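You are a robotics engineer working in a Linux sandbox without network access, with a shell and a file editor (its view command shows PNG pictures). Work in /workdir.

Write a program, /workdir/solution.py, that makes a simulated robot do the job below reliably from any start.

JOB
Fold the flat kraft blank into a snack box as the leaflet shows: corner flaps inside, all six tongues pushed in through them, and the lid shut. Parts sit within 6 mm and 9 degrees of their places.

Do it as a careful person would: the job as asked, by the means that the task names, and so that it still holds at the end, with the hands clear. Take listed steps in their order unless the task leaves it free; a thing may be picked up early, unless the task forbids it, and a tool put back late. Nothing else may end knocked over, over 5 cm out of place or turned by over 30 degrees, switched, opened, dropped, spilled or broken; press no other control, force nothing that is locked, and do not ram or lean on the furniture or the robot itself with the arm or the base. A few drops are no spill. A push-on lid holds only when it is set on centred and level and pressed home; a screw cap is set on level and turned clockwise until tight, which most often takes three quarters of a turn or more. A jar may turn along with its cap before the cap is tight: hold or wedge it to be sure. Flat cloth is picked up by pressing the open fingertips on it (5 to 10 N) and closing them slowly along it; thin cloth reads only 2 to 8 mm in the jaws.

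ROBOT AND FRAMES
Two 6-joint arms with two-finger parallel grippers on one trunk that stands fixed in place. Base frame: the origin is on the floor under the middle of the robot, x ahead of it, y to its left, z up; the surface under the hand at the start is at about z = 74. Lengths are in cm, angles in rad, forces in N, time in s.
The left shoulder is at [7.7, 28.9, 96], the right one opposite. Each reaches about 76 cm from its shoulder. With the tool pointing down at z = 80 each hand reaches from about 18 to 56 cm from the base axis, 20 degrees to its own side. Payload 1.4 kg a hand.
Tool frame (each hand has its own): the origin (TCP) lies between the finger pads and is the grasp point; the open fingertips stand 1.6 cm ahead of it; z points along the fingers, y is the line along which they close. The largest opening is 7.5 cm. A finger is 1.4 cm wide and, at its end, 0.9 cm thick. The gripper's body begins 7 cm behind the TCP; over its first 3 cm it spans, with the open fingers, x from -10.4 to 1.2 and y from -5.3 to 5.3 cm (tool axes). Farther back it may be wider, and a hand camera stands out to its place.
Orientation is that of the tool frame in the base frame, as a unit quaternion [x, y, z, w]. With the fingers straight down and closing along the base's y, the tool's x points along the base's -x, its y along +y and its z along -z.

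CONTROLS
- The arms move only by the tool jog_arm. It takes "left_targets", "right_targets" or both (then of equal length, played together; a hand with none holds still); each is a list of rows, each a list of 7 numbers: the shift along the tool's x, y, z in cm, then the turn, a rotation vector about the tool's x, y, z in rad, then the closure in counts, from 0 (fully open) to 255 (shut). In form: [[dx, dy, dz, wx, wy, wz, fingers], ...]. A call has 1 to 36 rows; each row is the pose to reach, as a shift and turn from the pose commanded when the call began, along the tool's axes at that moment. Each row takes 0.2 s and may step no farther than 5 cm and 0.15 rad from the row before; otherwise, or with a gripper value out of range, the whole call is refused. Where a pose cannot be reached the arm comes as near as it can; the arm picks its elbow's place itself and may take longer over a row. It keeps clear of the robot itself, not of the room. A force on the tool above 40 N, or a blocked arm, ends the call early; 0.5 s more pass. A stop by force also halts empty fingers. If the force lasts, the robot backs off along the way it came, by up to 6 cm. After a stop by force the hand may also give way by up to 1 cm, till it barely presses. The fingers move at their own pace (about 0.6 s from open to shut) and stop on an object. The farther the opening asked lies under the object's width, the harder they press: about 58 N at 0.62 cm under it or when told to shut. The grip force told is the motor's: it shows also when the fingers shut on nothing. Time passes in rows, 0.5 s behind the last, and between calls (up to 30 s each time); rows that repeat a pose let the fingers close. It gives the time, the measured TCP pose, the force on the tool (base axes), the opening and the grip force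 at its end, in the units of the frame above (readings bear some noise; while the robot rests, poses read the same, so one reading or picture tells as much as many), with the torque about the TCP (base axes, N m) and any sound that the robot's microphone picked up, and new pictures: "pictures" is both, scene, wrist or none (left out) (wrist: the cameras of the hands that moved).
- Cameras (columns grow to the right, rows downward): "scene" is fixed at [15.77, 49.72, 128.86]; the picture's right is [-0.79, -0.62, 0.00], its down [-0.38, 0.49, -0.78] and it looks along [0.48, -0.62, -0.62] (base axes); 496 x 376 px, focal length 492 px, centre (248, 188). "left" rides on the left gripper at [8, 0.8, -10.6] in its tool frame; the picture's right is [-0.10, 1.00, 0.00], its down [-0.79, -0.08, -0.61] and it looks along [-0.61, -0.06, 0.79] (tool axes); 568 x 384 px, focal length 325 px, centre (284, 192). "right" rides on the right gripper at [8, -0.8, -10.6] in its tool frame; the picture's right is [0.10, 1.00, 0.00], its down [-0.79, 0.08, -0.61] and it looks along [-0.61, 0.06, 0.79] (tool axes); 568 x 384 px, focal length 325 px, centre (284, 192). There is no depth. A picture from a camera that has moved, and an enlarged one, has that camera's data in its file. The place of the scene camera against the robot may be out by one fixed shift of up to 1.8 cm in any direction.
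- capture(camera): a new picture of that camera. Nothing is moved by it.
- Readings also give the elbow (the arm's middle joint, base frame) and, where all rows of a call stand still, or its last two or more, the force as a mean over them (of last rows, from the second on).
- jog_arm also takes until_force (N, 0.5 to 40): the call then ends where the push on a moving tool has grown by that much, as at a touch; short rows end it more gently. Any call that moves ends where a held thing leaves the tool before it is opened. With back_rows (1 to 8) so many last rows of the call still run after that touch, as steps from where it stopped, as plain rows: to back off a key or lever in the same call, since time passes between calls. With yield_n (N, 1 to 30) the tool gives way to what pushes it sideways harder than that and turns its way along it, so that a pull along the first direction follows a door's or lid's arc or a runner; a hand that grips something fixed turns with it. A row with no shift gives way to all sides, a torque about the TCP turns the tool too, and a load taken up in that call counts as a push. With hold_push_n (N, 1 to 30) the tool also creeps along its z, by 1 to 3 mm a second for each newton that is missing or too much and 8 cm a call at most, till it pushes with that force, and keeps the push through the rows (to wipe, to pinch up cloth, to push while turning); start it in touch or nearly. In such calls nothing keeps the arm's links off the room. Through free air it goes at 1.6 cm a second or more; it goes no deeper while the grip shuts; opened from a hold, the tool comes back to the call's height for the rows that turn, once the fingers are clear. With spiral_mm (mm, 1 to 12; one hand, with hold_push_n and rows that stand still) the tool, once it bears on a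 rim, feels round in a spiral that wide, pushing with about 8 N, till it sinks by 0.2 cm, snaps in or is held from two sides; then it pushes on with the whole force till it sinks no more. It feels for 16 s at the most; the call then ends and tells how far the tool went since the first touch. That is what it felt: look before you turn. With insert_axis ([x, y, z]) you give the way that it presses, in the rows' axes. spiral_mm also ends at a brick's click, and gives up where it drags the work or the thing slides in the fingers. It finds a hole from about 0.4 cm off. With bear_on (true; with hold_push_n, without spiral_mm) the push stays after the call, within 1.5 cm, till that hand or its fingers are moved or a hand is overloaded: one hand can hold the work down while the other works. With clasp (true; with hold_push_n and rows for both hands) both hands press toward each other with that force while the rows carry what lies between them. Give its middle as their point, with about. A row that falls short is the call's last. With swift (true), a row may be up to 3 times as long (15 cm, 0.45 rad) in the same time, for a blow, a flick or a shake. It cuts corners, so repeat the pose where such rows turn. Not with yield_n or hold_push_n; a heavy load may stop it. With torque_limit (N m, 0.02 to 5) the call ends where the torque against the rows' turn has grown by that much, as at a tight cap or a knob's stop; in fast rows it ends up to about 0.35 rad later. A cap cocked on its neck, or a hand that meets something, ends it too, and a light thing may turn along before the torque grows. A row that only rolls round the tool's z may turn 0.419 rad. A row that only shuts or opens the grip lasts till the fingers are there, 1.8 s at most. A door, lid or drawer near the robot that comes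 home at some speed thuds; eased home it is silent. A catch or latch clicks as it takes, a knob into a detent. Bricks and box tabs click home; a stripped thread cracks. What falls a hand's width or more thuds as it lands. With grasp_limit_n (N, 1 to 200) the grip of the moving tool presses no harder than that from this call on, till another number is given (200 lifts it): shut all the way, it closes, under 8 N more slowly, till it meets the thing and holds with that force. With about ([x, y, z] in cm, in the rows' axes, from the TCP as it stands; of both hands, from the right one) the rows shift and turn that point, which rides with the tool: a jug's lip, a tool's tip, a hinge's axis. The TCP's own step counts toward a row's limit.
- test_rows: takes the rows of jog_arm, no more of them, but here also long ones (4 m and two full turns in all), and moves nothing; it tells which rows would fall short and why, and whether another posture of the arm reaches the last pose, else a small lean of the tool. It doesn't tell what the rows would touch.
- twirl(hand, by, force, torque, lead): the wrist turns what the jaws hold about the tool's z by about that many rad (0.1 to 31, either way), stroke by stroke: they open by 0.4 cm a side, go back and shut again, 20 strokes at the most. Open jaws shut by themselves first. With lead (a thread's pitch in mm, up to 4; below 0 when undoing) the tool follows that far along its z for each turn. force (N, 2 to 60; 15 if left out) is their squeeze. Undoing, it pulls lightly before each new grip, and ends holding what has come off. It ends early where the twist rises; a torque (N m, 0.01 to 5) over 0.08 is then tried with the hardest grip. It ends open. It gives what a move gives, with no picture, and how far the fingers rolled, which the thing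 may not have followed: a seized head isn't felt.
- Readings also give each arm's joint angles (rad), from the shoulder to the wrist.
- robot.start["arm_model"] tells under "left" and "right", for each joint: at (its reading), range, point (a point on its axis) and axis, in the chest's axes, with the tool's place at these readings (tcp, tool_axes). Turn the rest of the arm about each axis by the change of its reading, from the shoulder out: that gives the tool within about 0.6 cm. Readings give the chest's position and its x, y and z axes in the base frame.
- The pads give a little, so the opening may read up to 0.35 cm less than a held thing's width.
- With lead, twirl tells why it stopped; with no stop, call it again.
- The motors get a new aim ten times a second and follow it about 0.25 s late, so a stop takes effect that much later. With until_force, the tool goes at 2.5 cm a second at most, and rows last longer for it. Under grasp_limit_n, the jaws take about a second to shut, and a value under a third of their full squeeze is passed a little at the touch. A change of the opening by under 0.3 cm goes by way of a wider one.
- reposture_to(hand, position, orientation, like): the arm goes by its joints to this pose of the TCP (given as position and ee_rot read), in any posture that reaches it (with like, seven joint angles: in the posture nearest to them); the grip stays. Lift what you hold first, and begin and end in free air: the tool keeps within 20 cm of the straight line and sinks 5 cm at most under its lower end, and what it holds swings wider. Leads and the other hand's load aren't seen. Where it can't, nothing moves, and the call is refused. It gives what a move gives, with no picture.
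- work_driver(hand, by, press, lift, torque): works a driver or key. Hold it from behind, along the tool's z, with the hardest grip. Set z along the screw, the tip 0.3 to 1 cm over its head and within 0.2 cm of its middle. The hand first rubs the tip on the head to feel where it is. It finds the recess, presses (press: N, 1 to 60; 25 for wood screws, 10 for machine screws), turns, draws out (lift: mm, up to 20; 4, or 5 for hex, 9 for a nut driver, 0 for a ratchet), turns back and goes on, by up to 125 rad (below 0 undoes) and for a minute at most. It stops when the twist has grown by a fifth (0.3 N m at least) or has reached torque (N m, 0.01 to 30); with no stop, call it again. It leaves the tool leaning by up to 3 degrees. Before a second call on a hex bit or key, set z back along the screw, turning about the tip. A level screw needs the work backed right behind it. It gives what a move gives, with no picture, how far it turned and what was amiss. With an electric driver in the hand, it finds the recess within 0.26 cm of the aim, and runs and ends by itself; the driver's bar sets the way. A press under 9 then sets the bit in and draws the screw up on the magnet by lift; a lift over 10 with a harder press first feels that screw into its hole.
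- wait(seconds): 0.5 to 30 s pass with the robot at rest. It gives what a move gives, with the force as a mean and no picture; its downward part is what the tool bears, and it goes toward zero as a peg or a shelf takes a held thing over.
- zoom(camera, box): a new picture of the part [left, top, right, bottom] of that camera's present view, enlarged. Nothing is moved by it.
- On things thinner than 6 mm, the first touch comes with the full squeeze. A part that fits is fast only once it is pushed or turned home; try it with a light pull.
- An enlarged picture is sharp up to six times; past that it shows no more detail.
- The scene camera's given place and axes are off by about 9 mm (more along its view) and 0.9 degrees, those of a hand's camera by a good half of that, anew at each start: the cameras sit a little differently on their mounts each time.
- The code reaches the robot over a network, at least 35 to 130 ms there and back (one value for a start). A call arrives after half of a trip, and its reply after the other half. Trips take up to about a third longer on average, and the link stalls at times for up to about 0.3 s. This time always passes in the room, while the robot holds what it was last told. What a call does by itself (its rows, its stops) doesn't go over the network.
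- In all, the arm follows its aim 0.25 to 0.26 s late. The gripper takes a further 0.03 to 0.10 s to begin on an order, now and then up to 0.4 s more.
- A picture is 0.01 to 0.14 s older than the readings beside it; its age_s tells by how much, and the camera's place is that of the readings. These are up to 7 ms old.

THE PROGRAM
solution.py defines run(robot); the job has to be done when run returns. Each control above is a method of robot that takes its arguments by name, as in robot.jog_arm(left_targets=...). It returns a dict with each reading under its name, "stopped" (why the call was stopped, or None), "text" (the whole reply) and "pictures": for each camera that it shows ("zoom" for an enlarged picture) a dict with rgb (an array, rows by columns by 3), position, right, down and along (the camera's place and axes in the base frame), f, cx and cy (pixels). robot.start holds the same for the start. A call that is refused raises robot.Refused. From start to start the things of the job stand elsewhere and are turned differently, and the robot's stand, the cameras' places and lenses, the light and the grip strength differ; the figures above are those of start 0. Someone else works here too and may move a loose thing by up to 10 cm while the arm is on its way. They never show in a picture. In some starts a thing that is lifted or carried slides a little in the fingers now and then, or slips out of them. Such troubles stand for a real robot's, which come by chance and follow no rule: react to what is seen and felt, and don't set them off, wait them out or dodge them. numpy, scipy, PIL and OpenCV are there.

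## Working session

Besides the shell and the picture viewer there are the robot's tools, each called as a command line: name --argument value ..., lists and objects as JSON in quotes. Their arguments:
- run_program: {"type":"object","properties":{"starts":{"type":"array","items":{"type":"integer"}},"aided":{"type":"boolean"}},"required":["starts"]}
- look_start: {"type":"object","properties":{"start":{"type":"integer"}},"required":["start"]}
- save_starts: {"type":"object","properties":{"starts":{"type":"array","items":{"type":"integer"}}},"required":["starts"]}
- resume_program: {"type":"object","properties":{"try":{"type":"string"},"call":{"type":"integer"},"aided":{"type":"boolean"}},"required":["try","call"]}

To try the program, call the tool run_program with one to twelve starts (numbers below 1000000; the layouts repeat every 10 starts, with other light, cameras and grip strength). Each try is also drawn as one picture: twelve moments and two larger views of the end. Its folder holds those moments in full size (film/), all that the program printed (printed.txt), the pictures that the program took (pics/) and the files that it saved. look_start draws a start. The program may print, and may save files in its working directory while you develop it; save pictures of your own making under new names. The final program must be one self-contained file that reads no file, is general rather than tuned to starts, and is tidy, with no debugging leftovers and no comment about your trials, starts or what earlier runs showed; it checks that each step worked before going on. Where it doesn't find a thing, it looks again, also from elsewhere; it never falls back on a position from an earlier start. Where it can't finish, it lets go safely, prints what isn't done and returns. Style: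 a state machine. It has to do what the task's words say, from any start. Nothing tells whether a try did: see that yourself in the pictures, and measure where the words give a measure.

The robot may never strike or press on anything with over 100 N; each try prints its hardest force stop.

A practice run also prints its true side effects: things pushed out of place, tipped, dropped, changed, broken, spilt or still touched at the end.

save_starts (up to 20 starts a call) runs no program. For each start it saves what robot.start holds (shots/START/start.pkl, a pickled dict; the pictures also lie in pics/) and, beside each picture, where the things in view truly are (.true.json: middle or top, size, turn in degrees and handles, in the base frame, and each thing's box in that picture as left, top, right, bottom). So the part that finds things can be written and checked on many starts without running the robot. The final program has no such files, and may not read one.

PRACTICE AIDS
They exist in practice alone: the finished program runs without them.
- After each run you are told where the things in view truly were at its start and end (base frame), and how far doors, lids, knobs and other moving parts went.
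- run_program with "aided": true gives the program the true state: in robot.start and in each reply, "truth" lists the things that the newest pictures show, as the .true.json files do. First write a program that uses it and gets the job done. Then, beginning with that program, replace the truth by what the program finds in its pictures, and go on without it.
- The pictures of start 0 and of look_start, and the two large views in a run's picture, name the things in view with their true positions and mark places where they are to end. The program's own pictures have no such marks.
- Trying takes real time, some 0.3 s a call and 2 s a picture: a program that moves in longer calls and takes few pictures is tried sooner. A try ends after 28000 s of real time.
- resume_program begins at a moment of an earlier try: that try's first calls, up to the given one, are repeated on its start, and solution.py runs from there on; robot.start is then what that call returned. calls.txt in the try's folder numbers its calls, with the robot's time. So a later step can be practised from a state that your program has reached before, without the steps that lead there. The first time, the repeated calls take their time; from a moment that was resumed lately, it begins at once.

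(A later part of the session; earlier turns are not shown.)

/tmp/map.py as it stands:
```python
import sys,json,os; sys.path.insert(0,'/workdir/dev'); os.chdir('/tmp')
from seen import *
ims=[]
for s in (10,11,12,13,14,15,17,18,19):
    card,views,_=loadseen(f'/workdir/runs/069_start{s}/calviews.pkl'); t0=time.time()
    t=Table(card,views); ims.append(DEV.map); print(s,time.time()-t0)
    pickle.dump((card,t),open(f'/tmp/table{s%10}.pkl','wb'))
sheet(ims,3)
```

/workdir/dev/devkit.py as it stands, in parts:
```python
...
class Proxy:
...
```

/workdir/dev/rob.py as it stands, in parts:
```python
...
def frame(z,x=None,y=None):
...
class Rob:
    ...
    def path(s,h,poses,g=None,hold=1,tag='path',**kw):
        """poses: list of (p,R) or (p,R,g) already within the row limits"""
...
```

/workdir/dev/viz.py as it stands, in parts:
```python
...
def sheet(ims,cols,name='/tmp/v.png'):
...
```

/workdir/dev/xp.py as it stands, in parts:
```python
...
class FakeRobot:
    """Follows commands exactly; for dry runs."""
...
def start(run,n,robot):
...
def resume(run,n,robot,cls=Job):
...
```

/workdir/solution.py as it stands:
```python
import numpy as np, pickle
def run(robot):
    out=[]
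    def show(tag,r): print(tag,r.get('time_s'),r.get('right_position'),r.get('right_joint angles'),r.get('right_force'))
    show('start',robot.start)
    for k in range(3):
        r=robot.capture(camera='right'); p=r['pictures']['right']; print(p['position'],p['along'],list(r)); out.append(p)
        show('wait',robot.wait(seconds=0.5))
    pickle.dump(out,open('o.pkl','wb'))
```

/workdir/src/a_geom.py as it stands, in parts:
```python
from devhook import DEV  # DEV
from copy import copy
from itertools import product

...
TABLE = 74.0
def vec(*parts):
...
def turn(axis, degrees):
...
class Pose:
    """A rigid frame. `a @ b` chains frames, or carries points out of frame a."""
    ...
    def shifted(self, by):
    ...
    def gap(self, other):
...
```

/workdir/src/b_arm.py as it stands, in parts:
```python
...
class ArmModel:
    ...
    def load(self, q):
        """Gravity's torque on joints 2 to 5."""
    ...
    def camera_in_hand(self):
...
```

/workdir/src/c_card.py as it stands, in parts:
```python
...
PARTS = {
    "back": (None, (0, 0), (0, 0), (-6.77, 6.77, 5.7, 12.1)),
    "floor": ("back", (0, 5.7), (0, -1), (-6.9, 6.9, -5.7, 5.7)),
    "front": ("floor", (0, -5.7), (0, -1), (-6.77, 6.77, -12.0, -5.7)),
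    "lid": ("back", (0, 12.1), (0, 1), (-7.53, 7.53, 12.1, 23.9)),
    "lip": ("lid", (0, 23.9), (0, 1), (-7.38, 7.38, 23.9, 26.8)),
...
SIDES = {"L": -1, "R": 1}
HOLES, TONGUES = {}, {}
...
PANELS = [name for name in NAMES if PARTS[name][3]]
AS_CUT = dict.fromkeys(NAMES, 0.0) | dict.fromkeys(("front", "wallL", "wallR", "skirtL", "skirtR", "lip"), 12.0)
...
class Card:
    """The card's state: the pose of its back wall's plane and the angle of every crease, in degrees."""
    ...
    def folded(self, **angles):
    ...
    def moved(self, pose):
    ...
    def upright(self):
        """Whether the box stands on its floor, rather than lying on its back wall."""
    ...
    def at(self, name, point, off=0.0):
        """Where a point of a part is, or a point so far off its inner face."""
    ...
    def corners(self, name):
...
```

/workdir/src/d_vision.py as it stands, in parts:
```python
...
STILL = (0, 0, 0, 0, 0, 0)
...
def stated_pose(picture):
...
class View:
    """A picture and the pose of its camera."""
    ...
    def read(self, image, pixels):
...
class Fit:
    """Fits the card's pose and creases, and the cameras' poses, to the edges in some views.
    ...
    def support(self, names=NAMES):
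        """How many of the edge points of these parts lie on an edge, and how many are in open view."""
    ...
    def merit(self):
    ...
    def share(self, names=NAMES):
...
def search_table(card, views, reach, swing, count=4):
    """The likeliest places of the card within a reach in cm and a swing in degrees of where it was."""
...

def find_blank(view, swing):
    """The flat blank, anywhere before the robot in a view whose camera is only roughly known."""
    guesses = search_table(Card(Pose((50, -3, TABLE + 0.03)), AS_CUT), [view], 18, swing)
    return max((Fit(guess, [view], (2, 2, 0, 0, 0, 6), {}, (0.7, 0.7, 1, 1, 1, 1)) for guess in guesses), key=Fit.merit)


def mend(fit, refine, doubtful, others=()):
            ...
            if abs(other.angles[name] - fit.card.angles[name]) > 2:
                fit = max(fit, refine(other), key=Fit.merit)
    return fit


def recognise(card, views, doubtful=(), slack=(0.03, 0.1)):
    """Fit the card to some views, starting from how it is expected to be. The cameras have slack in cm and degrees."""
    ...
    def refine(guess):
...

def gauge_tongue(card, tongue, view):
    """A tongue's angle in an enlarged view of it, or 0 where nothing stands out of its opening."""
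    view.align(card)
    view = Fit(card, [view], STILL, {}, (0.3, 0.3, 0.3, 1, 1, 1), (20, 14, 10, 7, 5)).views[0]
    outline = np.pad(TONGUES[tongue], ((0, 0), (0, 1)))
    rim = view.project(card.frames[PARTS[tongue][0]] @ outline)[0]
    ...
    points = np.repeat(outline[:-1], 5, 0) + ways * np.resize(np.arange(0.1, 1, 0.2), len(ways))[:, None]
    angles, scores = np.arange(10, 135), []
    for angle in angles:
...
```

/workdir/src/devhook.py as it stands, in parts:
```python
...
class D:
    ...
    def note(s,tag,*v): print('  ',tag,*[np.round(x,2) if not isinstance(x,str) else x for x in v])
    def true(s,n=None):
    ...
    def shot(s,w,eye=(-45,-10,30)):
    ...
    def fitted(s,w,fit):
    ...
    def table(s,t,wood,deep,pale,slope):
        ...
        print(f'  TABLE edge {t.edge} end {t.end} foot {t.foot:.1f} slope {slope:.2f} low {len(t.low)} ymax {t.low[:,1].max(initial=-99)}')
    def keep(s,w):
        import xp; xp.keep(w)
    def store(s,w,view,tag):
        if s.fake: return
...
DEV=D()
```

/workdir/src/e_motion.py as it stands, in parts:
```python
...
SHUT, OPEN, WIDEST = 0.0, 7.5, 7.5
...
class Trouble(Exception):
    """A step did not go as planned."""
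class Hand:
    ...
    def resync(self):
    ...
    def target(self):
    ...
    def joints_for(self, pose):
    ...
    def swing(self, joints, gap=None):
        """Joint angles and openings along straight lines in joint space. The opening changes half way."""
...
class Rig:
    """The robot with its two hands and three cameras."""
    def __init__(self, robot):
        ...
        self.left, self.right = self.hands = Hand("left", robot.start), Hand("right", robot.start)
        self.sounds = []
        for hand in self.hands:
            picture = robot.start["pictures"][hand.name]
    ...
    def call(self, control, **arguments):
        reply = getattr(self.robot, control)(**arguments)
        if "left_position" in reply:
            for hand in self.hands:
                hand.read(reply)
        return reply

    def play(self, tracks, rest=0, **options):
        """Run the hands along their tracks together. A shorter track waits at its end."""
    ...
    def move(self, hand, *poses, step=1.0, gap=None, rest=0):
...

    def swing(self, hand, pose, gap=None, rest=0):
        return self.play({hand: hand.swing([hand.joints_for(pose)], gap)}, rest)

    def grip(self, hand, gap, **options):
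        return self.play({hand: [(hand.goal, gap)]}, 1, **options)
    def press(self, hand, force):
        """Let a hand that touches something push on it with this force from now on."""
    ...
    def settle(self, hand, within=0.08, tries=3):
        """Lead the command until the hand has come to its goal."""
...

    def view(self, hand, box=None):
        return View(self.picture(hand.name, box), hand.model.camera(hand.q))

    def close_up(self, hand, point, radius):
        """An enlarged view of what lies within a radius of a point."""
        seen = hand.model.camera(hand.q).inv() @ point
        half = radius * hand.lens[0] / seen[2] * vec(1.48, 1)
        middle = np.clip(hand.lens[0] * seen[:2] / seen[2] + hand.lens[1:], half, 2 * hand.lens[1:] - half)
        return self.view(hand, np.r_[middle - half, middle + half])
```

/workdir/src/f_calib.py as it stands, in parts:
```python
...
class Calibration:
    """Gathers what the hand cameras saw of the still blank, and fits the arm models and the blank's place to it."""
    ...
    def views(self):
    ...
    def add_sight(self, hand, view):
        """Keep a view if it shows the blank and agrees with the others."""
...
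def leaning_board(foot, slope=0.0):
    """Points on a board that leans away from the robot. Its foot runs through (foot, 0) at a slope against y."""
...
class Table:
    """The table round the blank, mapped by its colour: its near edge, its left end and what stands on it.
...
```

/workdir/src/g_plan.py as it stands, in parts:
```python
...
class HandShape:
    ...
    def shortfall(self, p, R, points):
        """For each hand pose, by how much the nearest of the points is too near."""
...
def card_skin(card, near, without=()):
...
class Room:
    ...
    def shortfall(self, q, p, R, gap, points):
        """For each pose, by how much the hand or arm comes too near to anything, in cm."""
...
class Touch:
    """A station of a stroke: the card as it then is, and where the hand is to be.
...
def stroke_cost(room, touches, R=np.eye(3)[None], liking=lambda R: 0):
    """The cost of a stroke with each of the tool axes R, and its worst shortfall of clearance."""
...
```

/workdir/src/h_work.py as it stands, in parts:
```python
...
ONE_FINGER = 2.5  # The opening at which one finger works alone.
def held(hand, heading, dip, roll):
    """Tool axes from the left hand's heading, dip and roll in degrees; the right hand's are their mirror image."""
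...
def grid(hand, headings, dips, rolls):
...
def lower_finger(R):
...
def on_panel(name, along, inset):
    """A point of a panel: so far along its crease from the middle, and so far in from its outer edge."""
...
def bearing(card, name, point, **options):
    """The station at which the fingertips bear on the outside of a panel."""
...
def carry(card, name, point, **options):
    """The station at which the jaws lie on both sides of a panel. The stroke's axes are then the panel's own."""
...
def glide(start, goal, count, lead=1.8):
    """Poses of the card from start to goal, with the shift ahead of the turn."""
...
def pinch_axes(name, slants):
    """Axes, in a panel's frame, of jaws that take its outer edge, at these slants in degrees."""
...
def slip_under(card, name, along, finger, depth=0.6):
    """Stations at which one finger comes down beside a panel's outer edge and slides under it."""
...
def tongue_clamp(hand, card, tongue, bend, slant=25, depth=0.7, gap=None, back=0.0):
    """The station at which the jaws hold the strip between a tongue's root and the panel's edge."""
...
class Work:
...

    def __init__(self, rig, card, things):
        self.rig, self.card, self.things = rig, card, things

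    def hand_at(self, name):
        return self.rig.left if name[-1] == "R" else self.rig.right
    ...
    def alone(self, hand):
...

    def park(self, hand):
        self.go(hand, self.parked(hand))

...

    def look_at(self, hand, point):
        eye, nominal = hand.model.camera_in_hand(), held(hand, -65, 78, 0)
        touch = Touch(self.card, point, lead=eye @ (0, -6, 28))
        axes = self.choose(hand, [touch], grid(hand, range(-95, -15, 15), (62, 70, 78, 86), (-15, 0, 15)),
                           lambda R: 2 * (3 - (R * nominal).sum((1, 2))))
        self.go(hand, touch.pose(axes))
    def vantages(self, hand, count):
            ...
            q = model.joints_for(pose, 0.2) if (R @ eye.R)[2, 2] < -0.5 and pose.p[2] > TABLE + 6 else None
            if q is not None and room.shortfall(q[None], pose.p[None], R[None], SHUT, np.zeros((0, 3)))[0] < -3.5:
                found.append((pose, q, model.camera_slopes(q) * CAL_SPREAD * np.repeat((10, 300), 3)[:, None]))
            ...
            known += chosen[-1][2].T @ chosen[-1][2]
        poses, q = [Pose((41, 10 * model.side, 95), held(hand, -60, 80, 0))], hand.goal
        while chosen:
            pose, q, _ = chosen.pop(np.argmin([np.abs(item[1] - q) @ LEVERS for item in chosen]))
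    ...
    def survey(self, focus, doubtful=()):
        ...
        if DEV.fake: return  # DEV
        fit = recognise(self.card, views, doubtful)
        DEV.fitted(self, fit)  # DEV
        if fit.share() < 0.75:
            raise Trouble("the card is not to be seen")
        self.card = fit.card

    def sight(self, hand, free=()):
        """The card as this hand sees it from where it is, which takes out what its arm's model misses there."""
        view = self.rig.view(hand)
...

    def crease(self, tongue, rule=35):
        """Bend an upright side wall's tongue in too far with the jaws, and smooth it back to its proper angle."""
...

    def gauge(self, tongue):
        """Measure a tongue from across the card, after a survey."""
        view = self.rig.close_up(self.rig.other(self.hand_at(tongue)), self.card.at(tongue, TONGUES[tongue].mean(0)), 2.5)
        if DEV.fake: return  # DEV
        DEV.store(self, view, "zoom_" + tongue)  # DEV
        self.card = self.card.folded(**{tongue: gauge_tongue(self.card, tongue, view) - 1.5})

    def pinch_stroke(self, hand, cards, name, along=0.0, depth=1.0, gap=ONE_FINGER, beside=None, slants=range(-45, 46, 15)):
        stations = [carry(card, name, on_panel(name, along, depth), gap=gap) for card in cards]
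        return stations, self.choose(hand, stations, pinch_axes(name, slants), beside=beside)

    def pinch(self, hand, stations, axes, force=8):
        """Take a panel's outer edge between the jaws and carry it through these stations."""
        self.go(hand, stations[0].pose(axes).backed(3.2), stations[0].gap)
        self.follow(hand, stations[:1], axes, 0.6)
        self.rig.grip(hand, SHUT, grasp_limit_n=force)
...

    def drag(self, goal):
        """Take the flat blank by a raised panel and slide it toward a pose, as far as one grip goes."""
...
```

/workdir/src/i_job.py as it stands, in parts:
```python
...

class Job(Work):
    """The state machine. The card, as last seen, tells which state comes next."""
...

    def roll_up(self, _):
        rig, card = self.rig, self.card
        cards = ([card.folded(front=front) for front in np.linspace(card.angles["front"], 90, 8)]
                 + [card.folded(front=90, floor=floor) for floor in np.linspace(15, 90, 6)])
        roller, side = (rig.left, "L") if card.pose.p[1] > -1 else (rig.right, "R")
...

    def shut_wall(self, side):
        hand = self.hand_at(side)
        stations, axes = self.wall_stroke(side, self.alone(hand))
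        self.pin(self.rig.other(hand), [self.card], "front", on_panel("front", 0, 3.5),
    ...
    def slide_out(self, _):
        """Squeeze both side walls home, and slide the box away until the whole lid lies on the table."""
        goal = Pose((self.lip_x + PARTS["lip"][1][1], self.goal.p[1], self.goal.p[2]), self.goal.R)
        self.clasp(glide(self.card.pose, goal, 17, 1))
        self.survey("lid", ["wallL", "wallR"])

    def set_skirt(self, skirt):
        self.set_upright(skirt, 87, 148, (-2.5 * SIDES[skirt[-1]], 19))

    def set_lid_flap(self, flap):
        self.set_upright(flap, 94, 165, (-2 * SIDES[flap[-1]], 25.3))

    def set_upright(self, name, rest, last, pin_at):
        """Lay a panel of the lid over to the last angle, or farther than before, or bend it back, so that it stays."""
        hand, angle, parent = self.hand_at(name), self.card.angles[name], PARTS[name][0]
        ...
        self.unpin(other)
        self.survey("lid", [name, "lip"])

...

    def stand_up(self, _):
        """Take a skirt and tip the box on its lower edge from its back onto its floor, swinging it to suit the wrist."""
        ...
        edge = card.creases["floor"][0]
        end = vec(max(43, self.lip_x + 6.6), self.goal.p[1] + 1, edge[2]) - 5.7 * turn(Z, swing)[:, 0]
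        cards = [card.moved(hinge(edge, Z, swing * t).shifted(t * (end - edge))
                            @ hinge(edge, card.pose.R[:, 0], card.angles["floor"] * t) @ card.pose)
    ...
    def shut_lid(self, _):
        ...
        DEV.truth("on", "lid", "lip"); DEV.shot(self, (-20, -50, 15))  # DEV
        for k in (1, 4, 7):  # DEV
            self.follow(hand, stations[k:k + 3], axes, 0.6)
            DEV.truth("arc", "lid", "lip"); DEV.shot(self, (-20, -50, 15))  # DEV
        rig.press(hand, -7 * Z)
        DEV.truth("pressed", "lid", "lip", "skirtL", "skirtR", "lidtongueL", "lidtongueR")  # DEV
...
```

View /tmp/v.png

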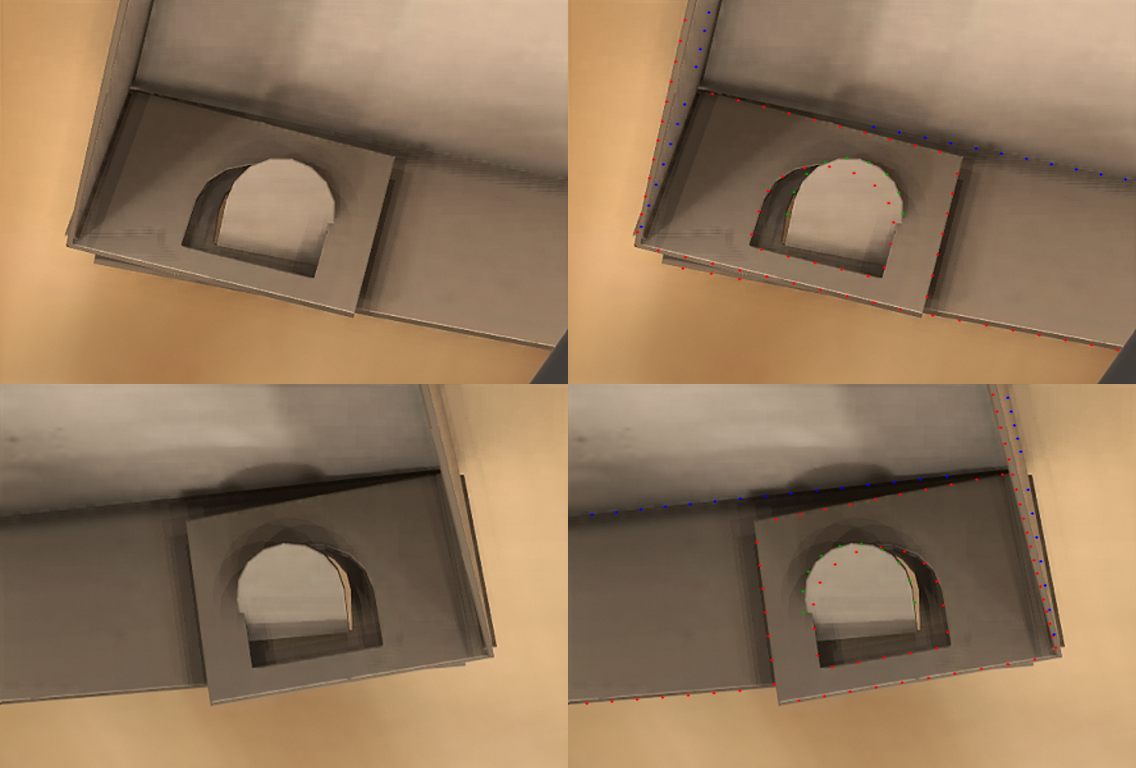

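```bash
cd /workdir; python3 - <<'E'
def sub(p,a,b,n=1):
    s=open(p).read(); assert s.count(a)>=1,(p,a); open(p,'w').write(s.replace(a,b) if n==0 else s.replace(a,b,n))
p='src/e_motion.py'
sub(p,'''        reply = getattr(self.robot, control)(**arguments)
''','''        try:
            reply = getattr(self.robot, control)(**arguments)
        except self.robot.Refused as refusal:
            for hand in self.hands:
                hand.resync()
            raise Trouble(f"a call was refused: {refusal}") from refusal
''')
sub(p,'''        self.sounds = []
''','')
sub(p,'''    def view(self, hand, box=None):
        return View(''','''    def view(self, hand, box=None):
        """What a hand's camera shows, once the arm has come to rest."""
        for _ in range(4):
            before = hand.q
            self.call("wait", seconds=0.5)
            if np.abs(hand.q - before).max() < 0.002:
                break
        return View(''')
sub(p,'''    def close_up(''','''    def scene(self):
        picture = self.picture("scene")
        return View(picture, stated_pose(picture))

    def close_up(''')
sub(p,'''    def swing(self, hand, pose, gap=None, rest=0):
        return self.play({hand: hand.swing([hand.joints_for(pose)], gap)}, rest)

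''','')
p='src/d_vision.py'
sub(p,'''                fit = max(fit, refine(other), key=Fit.merit)
''','''                other = refine(other)
                fit = other if other.merit() > fit.merit() + 8 * (name not in doubtful) else fit
''')
sub(p,'''def find_blank(view, swing):
    """The flat blank, anywhere before the robot in a view whose camera is only roughly known."""
    guesses = search_table(Card(Pose((50, -3, TABLE + 0.03)), AS_CUT), [view], 18, swing)
''','''def find_card(card, view, swing):
    """The card, anywhere round where it is expected, in a view whose camera is only roughly known."""
    guesses = search_table(card, [view], 18, swing)
''')
sub(p,'''    view = Fit(card, [view], STILL, {}, (0.3, 0.3, 0.3, 1, 1, 1), (20, 14, 10, 7, 5)).views[0]
''','''    fit = Fit(card, [view], STILL, dict.fromkeys(free, 3), (0.3, 0.3, 0.3, 1, 1, 1), (20, 14, 10, 7, 5))
    card, view = fit.card, fit.views[0]
''')
sub(p,'def gauge_tongue(card, tongue, view):','def gauge_tongue(card, tongue, view, free=(), most=135):')
sub(p,'np.arange(10, 135), []','np.arange(10, most), []')
p='src/h_work.py'
sub(p,'''    def __init__(self, rig, card, things):
        self.rig, self.card, self.things = rig, card, things
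''','''    def __init__(self, rig, card, things):
        """The card is as it is believed to be, and `seen` as it last was seen."""
        self.rig, self.card, self.seen, self.things = rig, card, card, things
''')
sub(p,'''    def look_at(self, hand, point):
        eye, nominal = hand.model.camera_in_hand(), held(hand, -65, 78, 0)
        touch = Touch(self.card, point, lead=eye @ (0, -6, 28))
        axes = self.choose(hand, [touch], grid(hand, range(-95, -15, 15), (62, 70, 78, 86), (-15, 0, 15)),
''','''    def look_at(self, hand, point, dip=78, spot=(0, -6, 28)):
        """Bring the camera to where it has the point at a spot of its own frame."""
        nominal = held(hand, -65, dip, 0)
        touch = Touch(self.card, point, lead=hand.model.camera_in_hand() @ spot)
        axes = self.choose(hand, [touch], grid(hand, range(-95, -15, 15), dip + vec(-16, -8, 0, 8), (-15, 0, 15)),
''')
sub(p,'''            if q is not None and room.shortfall(q[None]''','''            if q is not None and q[2] > 0.6 and room.shortfall(q[None]''')
sub(p,'''        poses, q = [Pose((41, 10 * model.side, 95), held(hand, -60, 80, 0))], hand.goal
''','''        poses, q = [self.overlook(hand)], hand.goal
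''')
sub(p,'''    def park(self, hand):
''','''    def overlook(self, hand):
        return Pose((41, 10 * hand.model.side, 95), held(hand, -60, 80, 0))

    def stand_aside(self, hand):
        self.go(hand, Pose((28, 36 * hand.model.side, 97), DOWN))

    def park(self, hand):
''')
sub(p,'''        fit = recognise(self.card, views, doubtful)
        DEV.fitted(self, fit)  # DEV
        if fit.share() < 0.75:
            raise Trouble("the card is not to be seen")
        self.card = fit.card
''','''        fit = recognise(self.card, views, doubtful)
        if fit.share() < 0.85:
            fit = max(fit, recognise(self.seen, views, doubtful), key=Fit.merit)
        DEV.fitted(self, fit)  # DEV
        if fit.share() < 0.75:
            raise Trouble("the card is not to be seen")
        self.card = self.seen = fit.card
''')
sub(p,'def crease(self, tongue, rule=35):','def crease(self, tongue, rule):')
s=open(p).read(); i=s.index('    def gauge(self'); j=s.index('    def pinch_stroke')
s=s[:i]+'''    def gauge(self, tongue):
        """Measure a tongue from across the card, after a survey: a wall's from where the hand is, a skirt's from above."""
        hand, panel = self.rig.other(self.hand_at(tongue)), PARTS[tongue][0]
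        point, options = self.card.at(tongue, TONGUES[tongue].mean(0)), {}
        if panel.startswith("skirt"):
            self.park(self.hand_at(tongue))
            self.look_at(hand, point, 92, (0, -8, 20))
            options = dict(free=(panel, "lidflap" + panel[-1], "lip"), most=75)
        view = self.rig.close_up(hand, point, 2.5)
        if DEV.fake: return  # DEV
        DEV.store(self, view, "zoom_" + tongue)  # DEV
        self.card = self.seen = self.card.folded(**{tongue: gauge_tongue(self.card, tongue, view, **options) - 1.5})
        DEV.gauged(self, tongue)  # DEV

'''+s[j:]
i=s.index('    def drag(self')
s=s[:i]+'''    def plan_drag(self, goal):
        """The grip that slides the open card farthest toward a pose. A panel that lies low is first lifted from below."""
        rig, card, plans = self.rig, self.card, []
        for hand, name, along in ((rig.right, "wallL", 0), (rig.left, "wallR", 0), (rig.right, "front", -4),
                                  (rig.right, "front", 0), (rig.right, "front", 4)):
            room, point = self.room(hand, self.alone(hand)), on_panel(name, along, 1.0)
            low = card.angles[name] < 35
            raised = card.folded(**{name: 50}) if low else card
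            if low and card.at(name, on_panel(name, along, 0))[2] < TABLE + 1:
                continue
            stations = [carry(raised.moved(pose), name, point, gap=ONE_FINGER) for pose in glide(card.pose, goal, 19)]
            choices = pinch_axes(name, (-30, -15, 0, 15, 30))
            costs = np.maximum.accumulate([stroke_cost(room, [touch], choices)[0] for touch in stations[::2]])
            for k, axes in enumerate(choices):
                count, lying = np.sum(costs[:, k] < 1), stations[0].ride @ axes
                if count > 1:
                    under = slip_under(card, name, along, lower_finger(lying)) if low else []
                    cost = costs[count - 1, k] - count + 0.3 * abs(k // 2 - 2)
                    cost += stroke_cost(room, under, lying[None])[0][0] if low else 0
                    plans.append((cost, hand, name, point, axes, under, stations[:2 * count - 1]))
        if not any(np.isfinite(plan[0]) for plan in plans):
            raise Trouble("no hand can take hold of the card")
        DEV.note("drag", *[f"{p[1].name} {p[2]} {len(p[6])} {p[0]:.1f}" for p in sorted(plans, key=lambda plan: plan[0])[:1]])  # DEV
        return min(plans, key=lambda plan: plan[0])[1:]

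    def drag(self, goal):
        """Take the open card by a panel and slide it toward a pose, as far as one grip goes."""
        rig, card = self.rig, self.card
        hand, name, point, axes, under, stations = self.plan_drag(goal)
        other, lying = rig.other(hand), stations[0].ride @ axes
        if under:
            self.pin(other, [card], "floor", (-0.2 * point[0], 3),
                     [(under[1].pose(lying), ONE_FINGER), (stations[0].pose(axes), ONE_FINGER)], 8)
            self.go(hand, under[0].pose(lying), ONE_FINGER)
            self.follow(hand, under[1:2], lying, rest=1)
            rig.settle(hand)
            self.follow(hand, under[2:] + [bearing(card.folded(**{name: angle}), name, point, gap=ONE_FINGER,
                                                   finger=lower_finger(lying)) for angle in (22, 30, 38)], lying, 0.6)
            self.follow(hand, stations[:1], axes, 0.6, 1)
            rig.grip(hand, SHUT, grasp_limit_n=25)
            self.unpin(other)
            self.park(other)
        else:
            self.park(other)
            self.pinch(hand, stations[:1], axes, 25)
        self.follow(hand, stations[1:], axes, 1.5, 1)
        DEV.shot(self)  # DEV
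        self.let_go(hand)
        self.card = card.folded(**{name: 25 if under else card.angles[name]}).moved(self.card.pose)
        return name
'''
open(p,'w').write(s)

p='src/i_job.py'; s=open(p).read()
i=s.index('class Job'); j=s.index('    def roll_up(')
s=s[:i]+'''CORNER_FLAPS = ("frontflapL", "frontflapR", "backflapL", "backflapR")
MOST_TRIES, MOST_TROUBLES = 7, 12


class Job(Work):
    """The state machine. Each state works at one part and ends with a look; the card as then seen tells the next."""

    def __init__(self, rig):
        super().__init__(rig, Card(Pose((50, -3, TABLE + 0.03)), AS_CUT), np.zeros((0, 3)))
        self.table, self.found, self.unsure = None, False, False
        self.tries, self.troubles, self.laid = Counter(), 0, {}

    def run(self):
        """Gives what is not done, or None."""
        while True:
            state, part = self.next_state()
            if state is None:
                return None
            step = " ".join(filter(None, (state.__name__.replace("_", " "), part)))
            if self.tried(state, part) >= MOST_TRIES or self.troubles >= MOST_TROUBLES:
                return step
            DEV.state(self, state, part)  # DEV
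            self.tries[state.__name__, part] += 1
            try:
                state(part)
            except Trouble as trouble:
                DEV.trouble(self, trouble)  # DEV
                print(f"{step}: {trouble}")
                self.troubles, self.unsure = self.troubles + 1, True
                self.release()

    def tried(self, state, part=None):
        return self.tries[state.__name__, part]

    def release(self):
        """Stop pushing, let go, and draw both hands back from the card."""
        for hand in self.rig.hands:
            with suppress(Trouble):
                self.rig.press(hand, 0 * Z)
        for hand in self.rig.hands:
            if np.linalg.norm(card_skin(self.card, hand.pose.p) - hand.pose.p, axis=1).min() < 2.5:
                with suppress(Trouble):
                    self.rig.grip(hand, max(hand.gap, 1.5))
                    self.withdraw(hand)
            with suppress(Trouble):
                self.rig.move(hand, hand.target.shifted(2 * Z))

    def finish(self):
        for hand in self.rig.hands:
            with suppress(Trouble):
                self.park(hand)

    # Which state comes next.

    def next_state(self):
        if self.table is None:
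            return (self.calibrate if self.found else self.find), None
        if self.unsure:
            return self.look_again, None
        if self.card.upright():
            return self.next_while_upright()
        if min(self.card.angles["floor"], self.card.angles["front"]) < 75:
            return self.next_while_open()
        return self.next_while_on_back()

    def outside(self, state, part, low, high, angle=None):
        """Whether a part's angle calls for a state. The bounds widen a little with each further try."""
        slack = 0.8 * max(self.tried(state, part) - 1, 0)
        return not low - slack <= (self.card.angles[part] if angle is None else angle) <= high + slack

    def astray(self, goal, shift, degrees):
        apart, angle = self.card.pose.gap(goal)
        return apart > shift or angle > np.radians(degrees)

    def loose_tongues(self, side):
        return [name for name in ("fronttongue" + side, "backtongue" + side)
                if self.outside(self.prepare_wall, "wall" + side, 59, 71, self.card.angles[name])]

    def next_while_open(self):
        angles = self.card.angles
        begun = any(angles[flap] > 30 for flap in CORNER_FLAPS)
        if angles["floor"] < 10 and self.astray(self.folding_place(), *((2.5, 9) if begun else (1.2, 4))):
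            return self.place, None
        for flap in CORNER_FLAPS:
            if self.outside(self.set_corner_flap, flap, 77, 95):
                return self.set_corner_flap, flap
        for side in "RL":
            if self.outside(self.prepare_wall, "wall" + side, 50, 67) or self.loose_tongues(side):
                return self.prepare_wall, "wall" + side
        return self.roll_up, None

    def next_while_on_back(self):
        angles = self.card.angles
        for wall in ("wallL", "wallR"):
            if angles[wall] < (70 if self.tried(self.slide_out) else 79):
                return self.shut_wall, wall
        if angles["lidtongueL"] < 20 and angles["lidtongueR"] < 20:
            if not self.tried(self.slide_out) or self.astray(self.lid_place(), 2.5, 9):
                return self.slide_out, None
            for skirt in ("skirtR", "skirtL"):
                if self.outside(self.set_skirt, skirt, 83, 90.5):
                    return self.set_skirt, skirt
            for side in "RL":
                if self.outside(self.set_lid_flap, "lidflap" + side, max(88, angles["skirt" + side] + 2), 98):
                    return self.set_lid_flap, "lidflap" + side
        for tongue in ("lidtongueR", "lidtongueL"):
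            if self.outside(self.push_lid_tongue, tongue, 32, 75):
                return self.push_lid_tongue, tongue
        return self.stand_up, None

    def next_while_upright(self):
        if self.card.angles["lid"] < 84:
            return self.shut_lid, None
        if not self.tried(self.press_lip):
            return self.press_lip, None
        return None, None

    def folding_place(self):
        """Where the box is folded: lid toward the robot, back wall on the table, room on both sides."""
        x = max(48.5, self.table.edge + 11.6)
        y = np.clip(self.table.low[:, 1].max(initial=-99) + 22.3, -3, 9) if x < 50.5 else 11
        return Pose((x, y, TABLE + 0.03), turn(Z, 90))

    def lid_place(self):
        """Where the lid is folded: all of it on the table."""
        y = np.clip(self.table.low[:, 1].max(initial=-99) + 22.3, -3, 9)
        return Pose((max(39, self.table.edge + 3.1) + PARTS["lip"][1][1], y, TABLE + 0.03), turn(Z, 90))

    # The states.

    def find(self, _):
        """Find the blank: with the fixed camera, then with the arms out of its way, then with each hand's."""
        rig, attempt = self.rig, (self.tried(self.find) - 1) % 4
        for hand in rig.hands if attempt else ():
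            self.stand_aside(hand)
        if attempt > 1:
            self.go(rig.hands[attempt - 2], self.overlook(rig.hands[attempt - 2]))
        fit = find_card(self.card, rig.view(rig.hands[attempt - 2]) if attempt > 1 else rig.scene(), 180 if attempt else 60)
        DEV.note("found", fit.support(), fit.card.pose.p)  # DEV
        if fit.share() < 0.72 or fit.support()[0] < 200:
            raise Trouble("the blank is not to be seen")
        self.card, self.found = fit.card, True
        self.things = leaning_board(self.card.pose.p[0] + 13)

    def calibrate(self, _):
        """Look at the blank from many sides to learn where the hands truly are, and map the table."""
        rig, self.found = self.rig, False
        calibration = Calibration(rig.hands, self.card)
        for hand in rig.hands:
            self.stand_aside(hand)
        for hand in rig.hands:
            for pose in self.vantages(hand, 10):
                with suppress(Trouble):
                    self.go(hand, pose)
                    calibration.add_sight(hand, rig.view(hand))
            self.stand_aside(hand)
            if calibration.count(hand) < 8:
                raise Trouble(f"the {hand.name} camera does not see the blank stay in its place")
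        self.card = self.seen = calibration.card
        self.go(rig.left, self.overlook(rig.left))
        self.sight(rig.left)
        self.table = Table(self.card, calibration.views())
        self.things, self.unsure = self.table.things, False

    def look_again(self, _):
        """Find out how the card lies after a trouble. If the hands' cameras failed to, the fixed one looks first."""
        if self.tried(self.look_again) > 1:
            for hand in self.rig.hands:
                self.stand_aside(hand)
            scene = self.rig.scene()
            self.card = max((find_card(card, scene, 180) for card in (self.card, self.seen)), key=Fit.merit).card
        self.survey("back", PANELS)
        self.unsure, self.tries["look_again", None] = False, 0

    def place(self, _):
        self.survey("back", [self.drag(self.folding_place())])

    def set_corner_flap(self, flap):
        _, point, way, _ = PARTS[flap]
        self.set_upright(flap, 86, 152, (-2 * way[0], point[1]), "floor")

    def prepare_wall(self, wall):
        """Raise a side wall, bend its tongues in, and leave it leaning outward for the flaps to pass."""
        side, hand = wall[-1], self.hand_at(wall)
        tongues, other, pin_at = self.loose_tongues(side), self.rig.other(hand), (-2.5 * SIDES[side], 0)
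        clamps = [tongue_clamp(hand, self.card.folded(**{wall: angle}), end + side, bend)
                  for end in ("fronttongue", "backtongue") for angle, bend in ((93, 57), (80, 26))]
        if self.card.angles[wall] < 50:
            self.fold(wall, 138, pin_at, beside=clamps)
        else:
            self.pin(other, [self.card], "floor", pin_at, [(touch.pose(), ONE_FINGER) for touch in clamps])
        for tongue in tongues:
            miss = np.clip(65 - self.card.angles[tongue], -6, 6) if self.card.angles[tongue] > 45 else 0
            self.laid[tongue] = np.clip(self.laid.get(tongue, 35) + 0.7 * miss, 28, 44)
            self.crease(tongue, self.laid[tongue])
        self.lean_out(wall, 60)
        self.unpin(other)
        self.survey(wall, [wall])
        for tongue in tongues:
            self.gauge(tongue)

'''+s[j:]
def rep(a,b):
    global s
    assert a in s,a; s=s.replace(a,b,1)
rep('''    def roll_up(self, _):
        rig, card = self.rig, self.card
''','''    def roll_up(self, _):
        """Lift the front wall and roll it over, so that the floor rises too and the box lies on its back wall."""
        rig, card = self.rig, self.card
''')
rep('np.linspace(15, 90, 6)]','np.linspace(card.angles["floor"], 90, 7)[1:]]')
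rep('''    def shut_wall(self, side):
        hand = self.hand_at(side)
''','''    def shut_wall(self, wall):
        side, hand = wall[-1], self.hand_at(wall)
''')
rep('''        goal = Pose((self.lip_x + PARTS["lip"][1][1], self.goal.p[1], self.goal.p[2]), self.goal.R)
        self.clasp(glide(self.card.pose, goal, 17, 1))
''','''        self.clasp(glide(self.card.pose, self.lid_place(), 17, 1))
''')
rep('(-2.5 * SIDES[skirt[-1]], 19))','(-2.5 * SIDES[skirt[-1]], 19), "lid")')
rep('(-2 * SIDES[flap[-1]], 25.3))','(-2 * SIDES[flap[-1]], 25.3), "lid")')
rep('''def set_upright(self, name, rest, last, pin_at):
        """Lay a panel of the lid over''','''def set_upright(self, name, rest, last, pin_at, focus):
        """Lay a panel over''')
rep('self.survey("lid", [name, "lip"])','self.survey(focus, [name, "lip" if focus == "lid" else "front"])')
rep('''    def stand_up(self, _):''','''    def push_lid_tongue(self, tongue):
        holder = self.rig.other(self.hand_at(tongue))
        self.hold_lip(tongue[-1])
        self.poke(tongue)
        self.rig.press(holder, 0 * Z)
        self.let_go(holder)
        self.survey("lid", ["lip"])
        if self.card.angles["lip"] < 75:
            self.card = self.seen = self.card.folded(lidtongueL=0, lidtongueR=0)
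        else:
            self.gauge(tongue)

    def stand_up(self, _):''')
rep('''        end = vec(max(43, self.lip_x + 6.6), self.goal.p[1] + 1, edge[2]) - 5.7 * turn(Z, swing)[:, 0]
''','''        end = self.lid_place() @ (1, 17.3, 0) - 5.7 * turn(Z, swing)[:, 0]
''')
i=s.index('        for k in (1, 4, 7):  # DEV'); j=s.index('        rig.press(hand, -7 * Z)')
s=s[:i]+'        self.follow(hand, stations[1:], axes, 0.6)\n'+s[j:]
s+='''
    def press_lip(self, _):
        """Press the lip against the front wall, so that the lid's tongues come free of the side walls."""
        rig, card, hand = self.rig, self.card, self.rig.left
        stations = [bearing(card.folded(lip=angle), "lip", on_panel("lip", -2, 0.7)) for angle in (84, 90)]
        normal = stations[0].normal
        axes = self.choose(hand, stations, grid(hand, range(-135, -44, 15), range(15, 61, 10), range(-120, 121, 30)),
                           lambda R: R[:, :, 2] @ normal, self.alone(hand))
        self.pin(rig.right, [card], "lid", (-2, 18), [(touch.pose(axes), SHUT) for touch in stations])
        self.go(hand, stations[0].pose(axes).shifted(2 * normal))
        self.follow(hand, stations[:1], axes, 0.4, 1)
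        for force in (2, 4.5, 1, 4.5, 0):
            rig.press(hand, -force * normal)
            rig.call("wait", seconds=1)
        self.withdraw(hand)
        self.unpin(rig.right)
        self.survey("lid", ["lid"])


def run(robot):
    job = Job(Rig(robot))
    job = DEV.begin(job)  # DEV
    undone = job.run()
    job.finish()
    print(f"Not done: {undone}, and the steps after it." if undone else "The box is folded and shut.")
    DEV.end(job)  # DEV
'''
open(p,'w').write(s)
sub('src/a_geom.py','from copy import copy\n','from collections import Counter\nfrom contextlib import suppress\nfrom copy import copy\n')
E
grep -n "pin\b\|def pin" -A3 src/h_work.py | head -20; cat runs/068_start7/solution.py 2>/dev/null | head -40; ls runs | tail -22 | tr '\n' ' '
```

```text
50:def pinch_axes(name, slants):
51-    """Axes, in a panel's frame, of jaws that take its outer edge, at these slants in degrees."""
52-    way = vec(*PARTS[name][2], 0)
53-    return np.array([turn(Z, slant) @ aim(-way, y=side * Z) for slant in slants for side in (1, -1)])
--
215:    def pin(self, hand, cards, name, point, beside, force=12, choices=None, leaving=()):
216-        """Press on a panel that lies on the table, so that it stays there while the other hand works beside."""
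217-        touches = [Touch(card, card.at(name, point, 0.03), Z) for card in cards]
218-        if choices is None:
--
227:    def unpin(self, hand):
228-        self.rig.press(hand, 0 * Z)
229-        self.rig.move(hand, hand.target.backed(1.5).shifted(2 * Z))
230-
--
339:        self.pin(other, [flat, cards[-1]], PARTS[name][0], pin_at,
340-                 [(touch.pose(), touch.gap) for touch in lift.stations + list(beside)])
341-        self.lift(hand, lift)
342-        self.follow(hand, lift.over[1:], step=0.8, rest=1)
--
import sys
sys.path.insert(0,'/workdir/dev')
from xp import *
def run(robot):
    w=resume('064_start7',846,robot); DEV.verbose=True; rig=w.rig
    w.card=w.card.folded(lip=84,lidtongueL=27,lidtongueR=34,front=89,floor=89,skirtR=84)
    h=rig.left; N=('lip','lidtongueL','skirtL','lid')
    st=[bearing(w.card.folded(lip=a),'lip',on_panel('lip',-2,0.7)) for a in (84,90)]
    ax=w.choose(h,st,grid(h,range(-135,-44,15),range(15,61,10),range(-120,121,30)),lambda R:R[:,:,2]@st[0].normal,w.alone(h))
    w.pin(rig.right,[w.card],'lid',(-2,18),[(t_.pose(ax),SHUT) for t_ in st],12)
    w.go(h,st[0].pose(ax).shifted(2*st[0].normal)); w.follow(h,st[:1],ax,.4,1)
    for f in (2,4.5,1,4.5):
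        rig.press(h,-f*st[0].normal); rig.call('wait',seconds=1)
    rig.press(h,0*Z); w.withdraw(h); w.unpin(rig.right); w.park(h)
    h=rig.right; s='L'
    t='lidtongue'+s; pt=w.card.at('skirt'+s,TONGUES[t].mean(0)); n=-w.card.frames['skirt'+s].R[:,2]
    eye=h.model.camera_in_hand()
    w.go(h,Touch(w.card,pt,lead=eye@(0,-4,22)).pose(held(h,-90,60,30)))
    DEV.truth('look',*N,hand=h)
058_start7 059_start7 060_start7 061_start7 062_start7 063_start7 064_start7 065_start7 066_start7 067_start7 068_start7 069_start10 069_start11 069_start12 069_start13 069_start14 069_start15 069_start16 069_start17 069_start18 069_start19 070_start13 
```

```bash
cd /workdir; python3 - <<'E'
p='src/devhook.py'; s=open(p).read()
s=s.replace("    def keep(s,w):\n        import xp; xp.keep(w)\n","""    resume=None; stop=None; patch=None; cpu0=0
    def begin(s,job):
        import devkit,sys,os
        robot=job.rig.robot
        sys.stdout=open('log.txt','w',buffering=1); s.t0=time.time()
        if s.resume:
            job=pickle.load(open('/workdir/runs/%s/snap_%d.pkl'%s.resume,'rb')); job.rig.robot=devkit.Proxy(robot,s.resume[1])
            if s.patch: s.patch(job)
        else: job.rig.robot=devkit.Proxy(robot)
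        s.rig=job.rig; s.aided='truth' in robot.start
        return job
    def state(s,w,state,part):
        n=getattr(w.rig.robot,'n',0)
        if not s.fake: pickle.dump(w,open(f'snap_{n}.pkl','wb'))
        print(f'STATE {n} {state.__name__} {part or ""} t={time.time()-s.t0:.0f} cpu={time.process_time():.0f}')
        if s.stop and s.stop(w,state.__name__,part): raise StopIteration
    def trouble(s,w,e):
        import traceback
        print('TROUBLE',getattr(w.rig.robot,'n',0),str(e)[:200].replace('\\n',' '),'<',' '.join(f.name for f in traceback.extract_tb(e.__traceback__)[1:]))
        if s.fake: raise StopIteration
    def gauged(s,w,tongue):
        print('   GAUGE',tongue,w.card.angles[tongue],s.true(w.rig.robot.n-12).get(tongue,'?'))
    def end(s,w):
        if s.fake: return
        r=w.rig.robot; pickle.dump(w,open(f'snap_{r.n}.pkl','wb')); n=r.n
        print(f'END {n} t={time.time()-s.t0:.0f} cpu={time.process_time():.0f}')
        if not s.aided: return
        import i_job as J
        w.rig.picture('scene')
        if w.card.upright():
            for h in w.rig.hands:
                for hd,dip,roll in ((-90,55,0),(-20,55,0),(-60,78,0)):
                    if all(k in s.true(n) for k in J.NAMES[1:]): break
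                    try:
                        w.go(h,J.Touch(w.card,w.card.corners('lid').mean(0)-3*J.Z,lead=h.model.camera_in_hand()@(0,-6,28)).pose(J.held(h,hd,dip,roll))); w.rig.picture(h.name)
                    except J.Trouble: pass
                w.park(h)
        t=s.true(n); old=s.true(0); want=lambda k:36 if 'lidtongue' in k else 65 if 'tongue' in k else 90
        bad=[k for k in J.NAMES[1:] if abs(old.get(k,0)-want(k))>9]
        print('FINAL','OK' if not bad else 'BAD '+','.join(bad),*[f"{k}={old.get(k,0):.0f}{'' if k in t else '?'}" for k in J.NAMES[1:]],r.box and (r.box[0]['centre'],r.box[0]['yaw'],r.box[0]['tilt']))
""")
open(p,'w').write(s)
E
cat > dev/go.py <<'E'
"""Freeze src and write a dev solution.py.  usage: go.py [python statements run before the job]"""
import sys,shutil,os,time
d='/workdir/frozen/%d'%time.time(); shutil.copytree('/workdir/src',d,ignore=shutil.ignore_patterns('__pycache__'))
open('/workdir/solution.py','w').write(f'''import sys,traceback
sys.path.insert(0,{d!r}); import i_job
sys.path.insert(0,'/workdir/dev')
from xp import *
DEV.verbose=False; DEV.looks=False
{chr(10).join(sys.argv[1:])}
def run(robot):
    out=sys.stdout
    try: i_job.run(robot)
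    except StopIteration: print('STOPPED',DEV.rig.robot.n)
    except Exception: traceback.print_exc(file=sys.stdout)
    sys.stdout=out
''')
E
cat > dev/dry2.py <<'E'
"""Dry-run the state machine on a layout with its real calibration and table.  usage: dry2.py LAYOUT [statements]"""
import sys,os; sys.path.insert(0,'/workdir/dev'); os.makedirs('/tmp/dry',exist_ok=True); os.chdir('/tmp/dry')
from xp import *
k=int(sys.argv[1]); robot=FakeRobot()
o=start(f'069_start1{k}',48,robot); rig=o['rig']; rig.robot=robot
card,table=pickle.load(open(f'/tmp/table{k}.pkl','rb'))
w=Job(rig); w.card=w.seen=card; w.table=table; w.things=table.things; DEV.verbose=False; DEV.shot=lambda *a:None
exec('\n'.join(sys.argv[2:]))
print('goal',w.folding_place().p,w.lid_place().p)
try: print(w.run())
except StopIteration: pass
print('rows',robot.rows)
if DEV.shots: sheet(DEV.shots,3)
E
python3 /tmp/map.py >/dev/null; python3 - <<'E'
p='/workdir/src/h_work.py'; s=open(p).read()
s=s.replace("        if DEV.fake: return  # DEV\n        fit = recognise","        if DEV.fake: return DEV.pretend(self)  # DEV\n        fit = recognise"); open(p,'w').write(s)
p='/workdir/src/devhook.py'; s=open(p).read()
s=s.replace("    def gauged(","""    def pretend(s,w):
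        a=w.card.angles
        w.card=w.card.folded(**{k:v for k,v in dict(skirtL=87,skirtR=87,lidflapL=94,lidflapR=94,frontflapL=86,frontflapR=86,backflapL=86,backflapR=86).items() if a[k]>60})
        w.seen=w.card
    def gauged("""); open(p,'w').write(s)
E
(time python3 dev/dry2.py 7) 2>&1 | grep -v "^   \(edge\|begun\|risen\|poke\)" | cut -c1-200 > /tmp/d7.txt & (time python3 dev/dry2.py 1) 2>&1 | grep -v "^   \(edge\|begun\|risen\|poke\)" | cut -c1-200 > /tmp/d1.txt; wait; cat /tmp/d7.txt /tmp/d1.txt
```

```text
goal [48.5   0.3  74.03] [62.9   0.3  74.03]
STATE 0 place  t=0 cpu=1
   drag right front 11 -5.1
TROUBLE 0 the right hand cannot reach [ 53.1 -10.9  80.1] < place drag let_go withdraw move line joints_for
rows 100

real	0m1.684s
user	0m1.551s
sys	0m0.140s
goal [53.1  11.   74.03] [68.5   3.3  74.03]
STATE 0 place  t=0 cpu=1
   drag right wallL 19 -10.1
STATE 0 set_corner_flap frontflapL t=2 cpu=2
TROUBLE 0 the right hand has no way to reach the card < set_corner_flap set_upright fold plan_lift pick
rows 155

real	0m1.975s
user	0m1.807s
sys	0m0.127s
```

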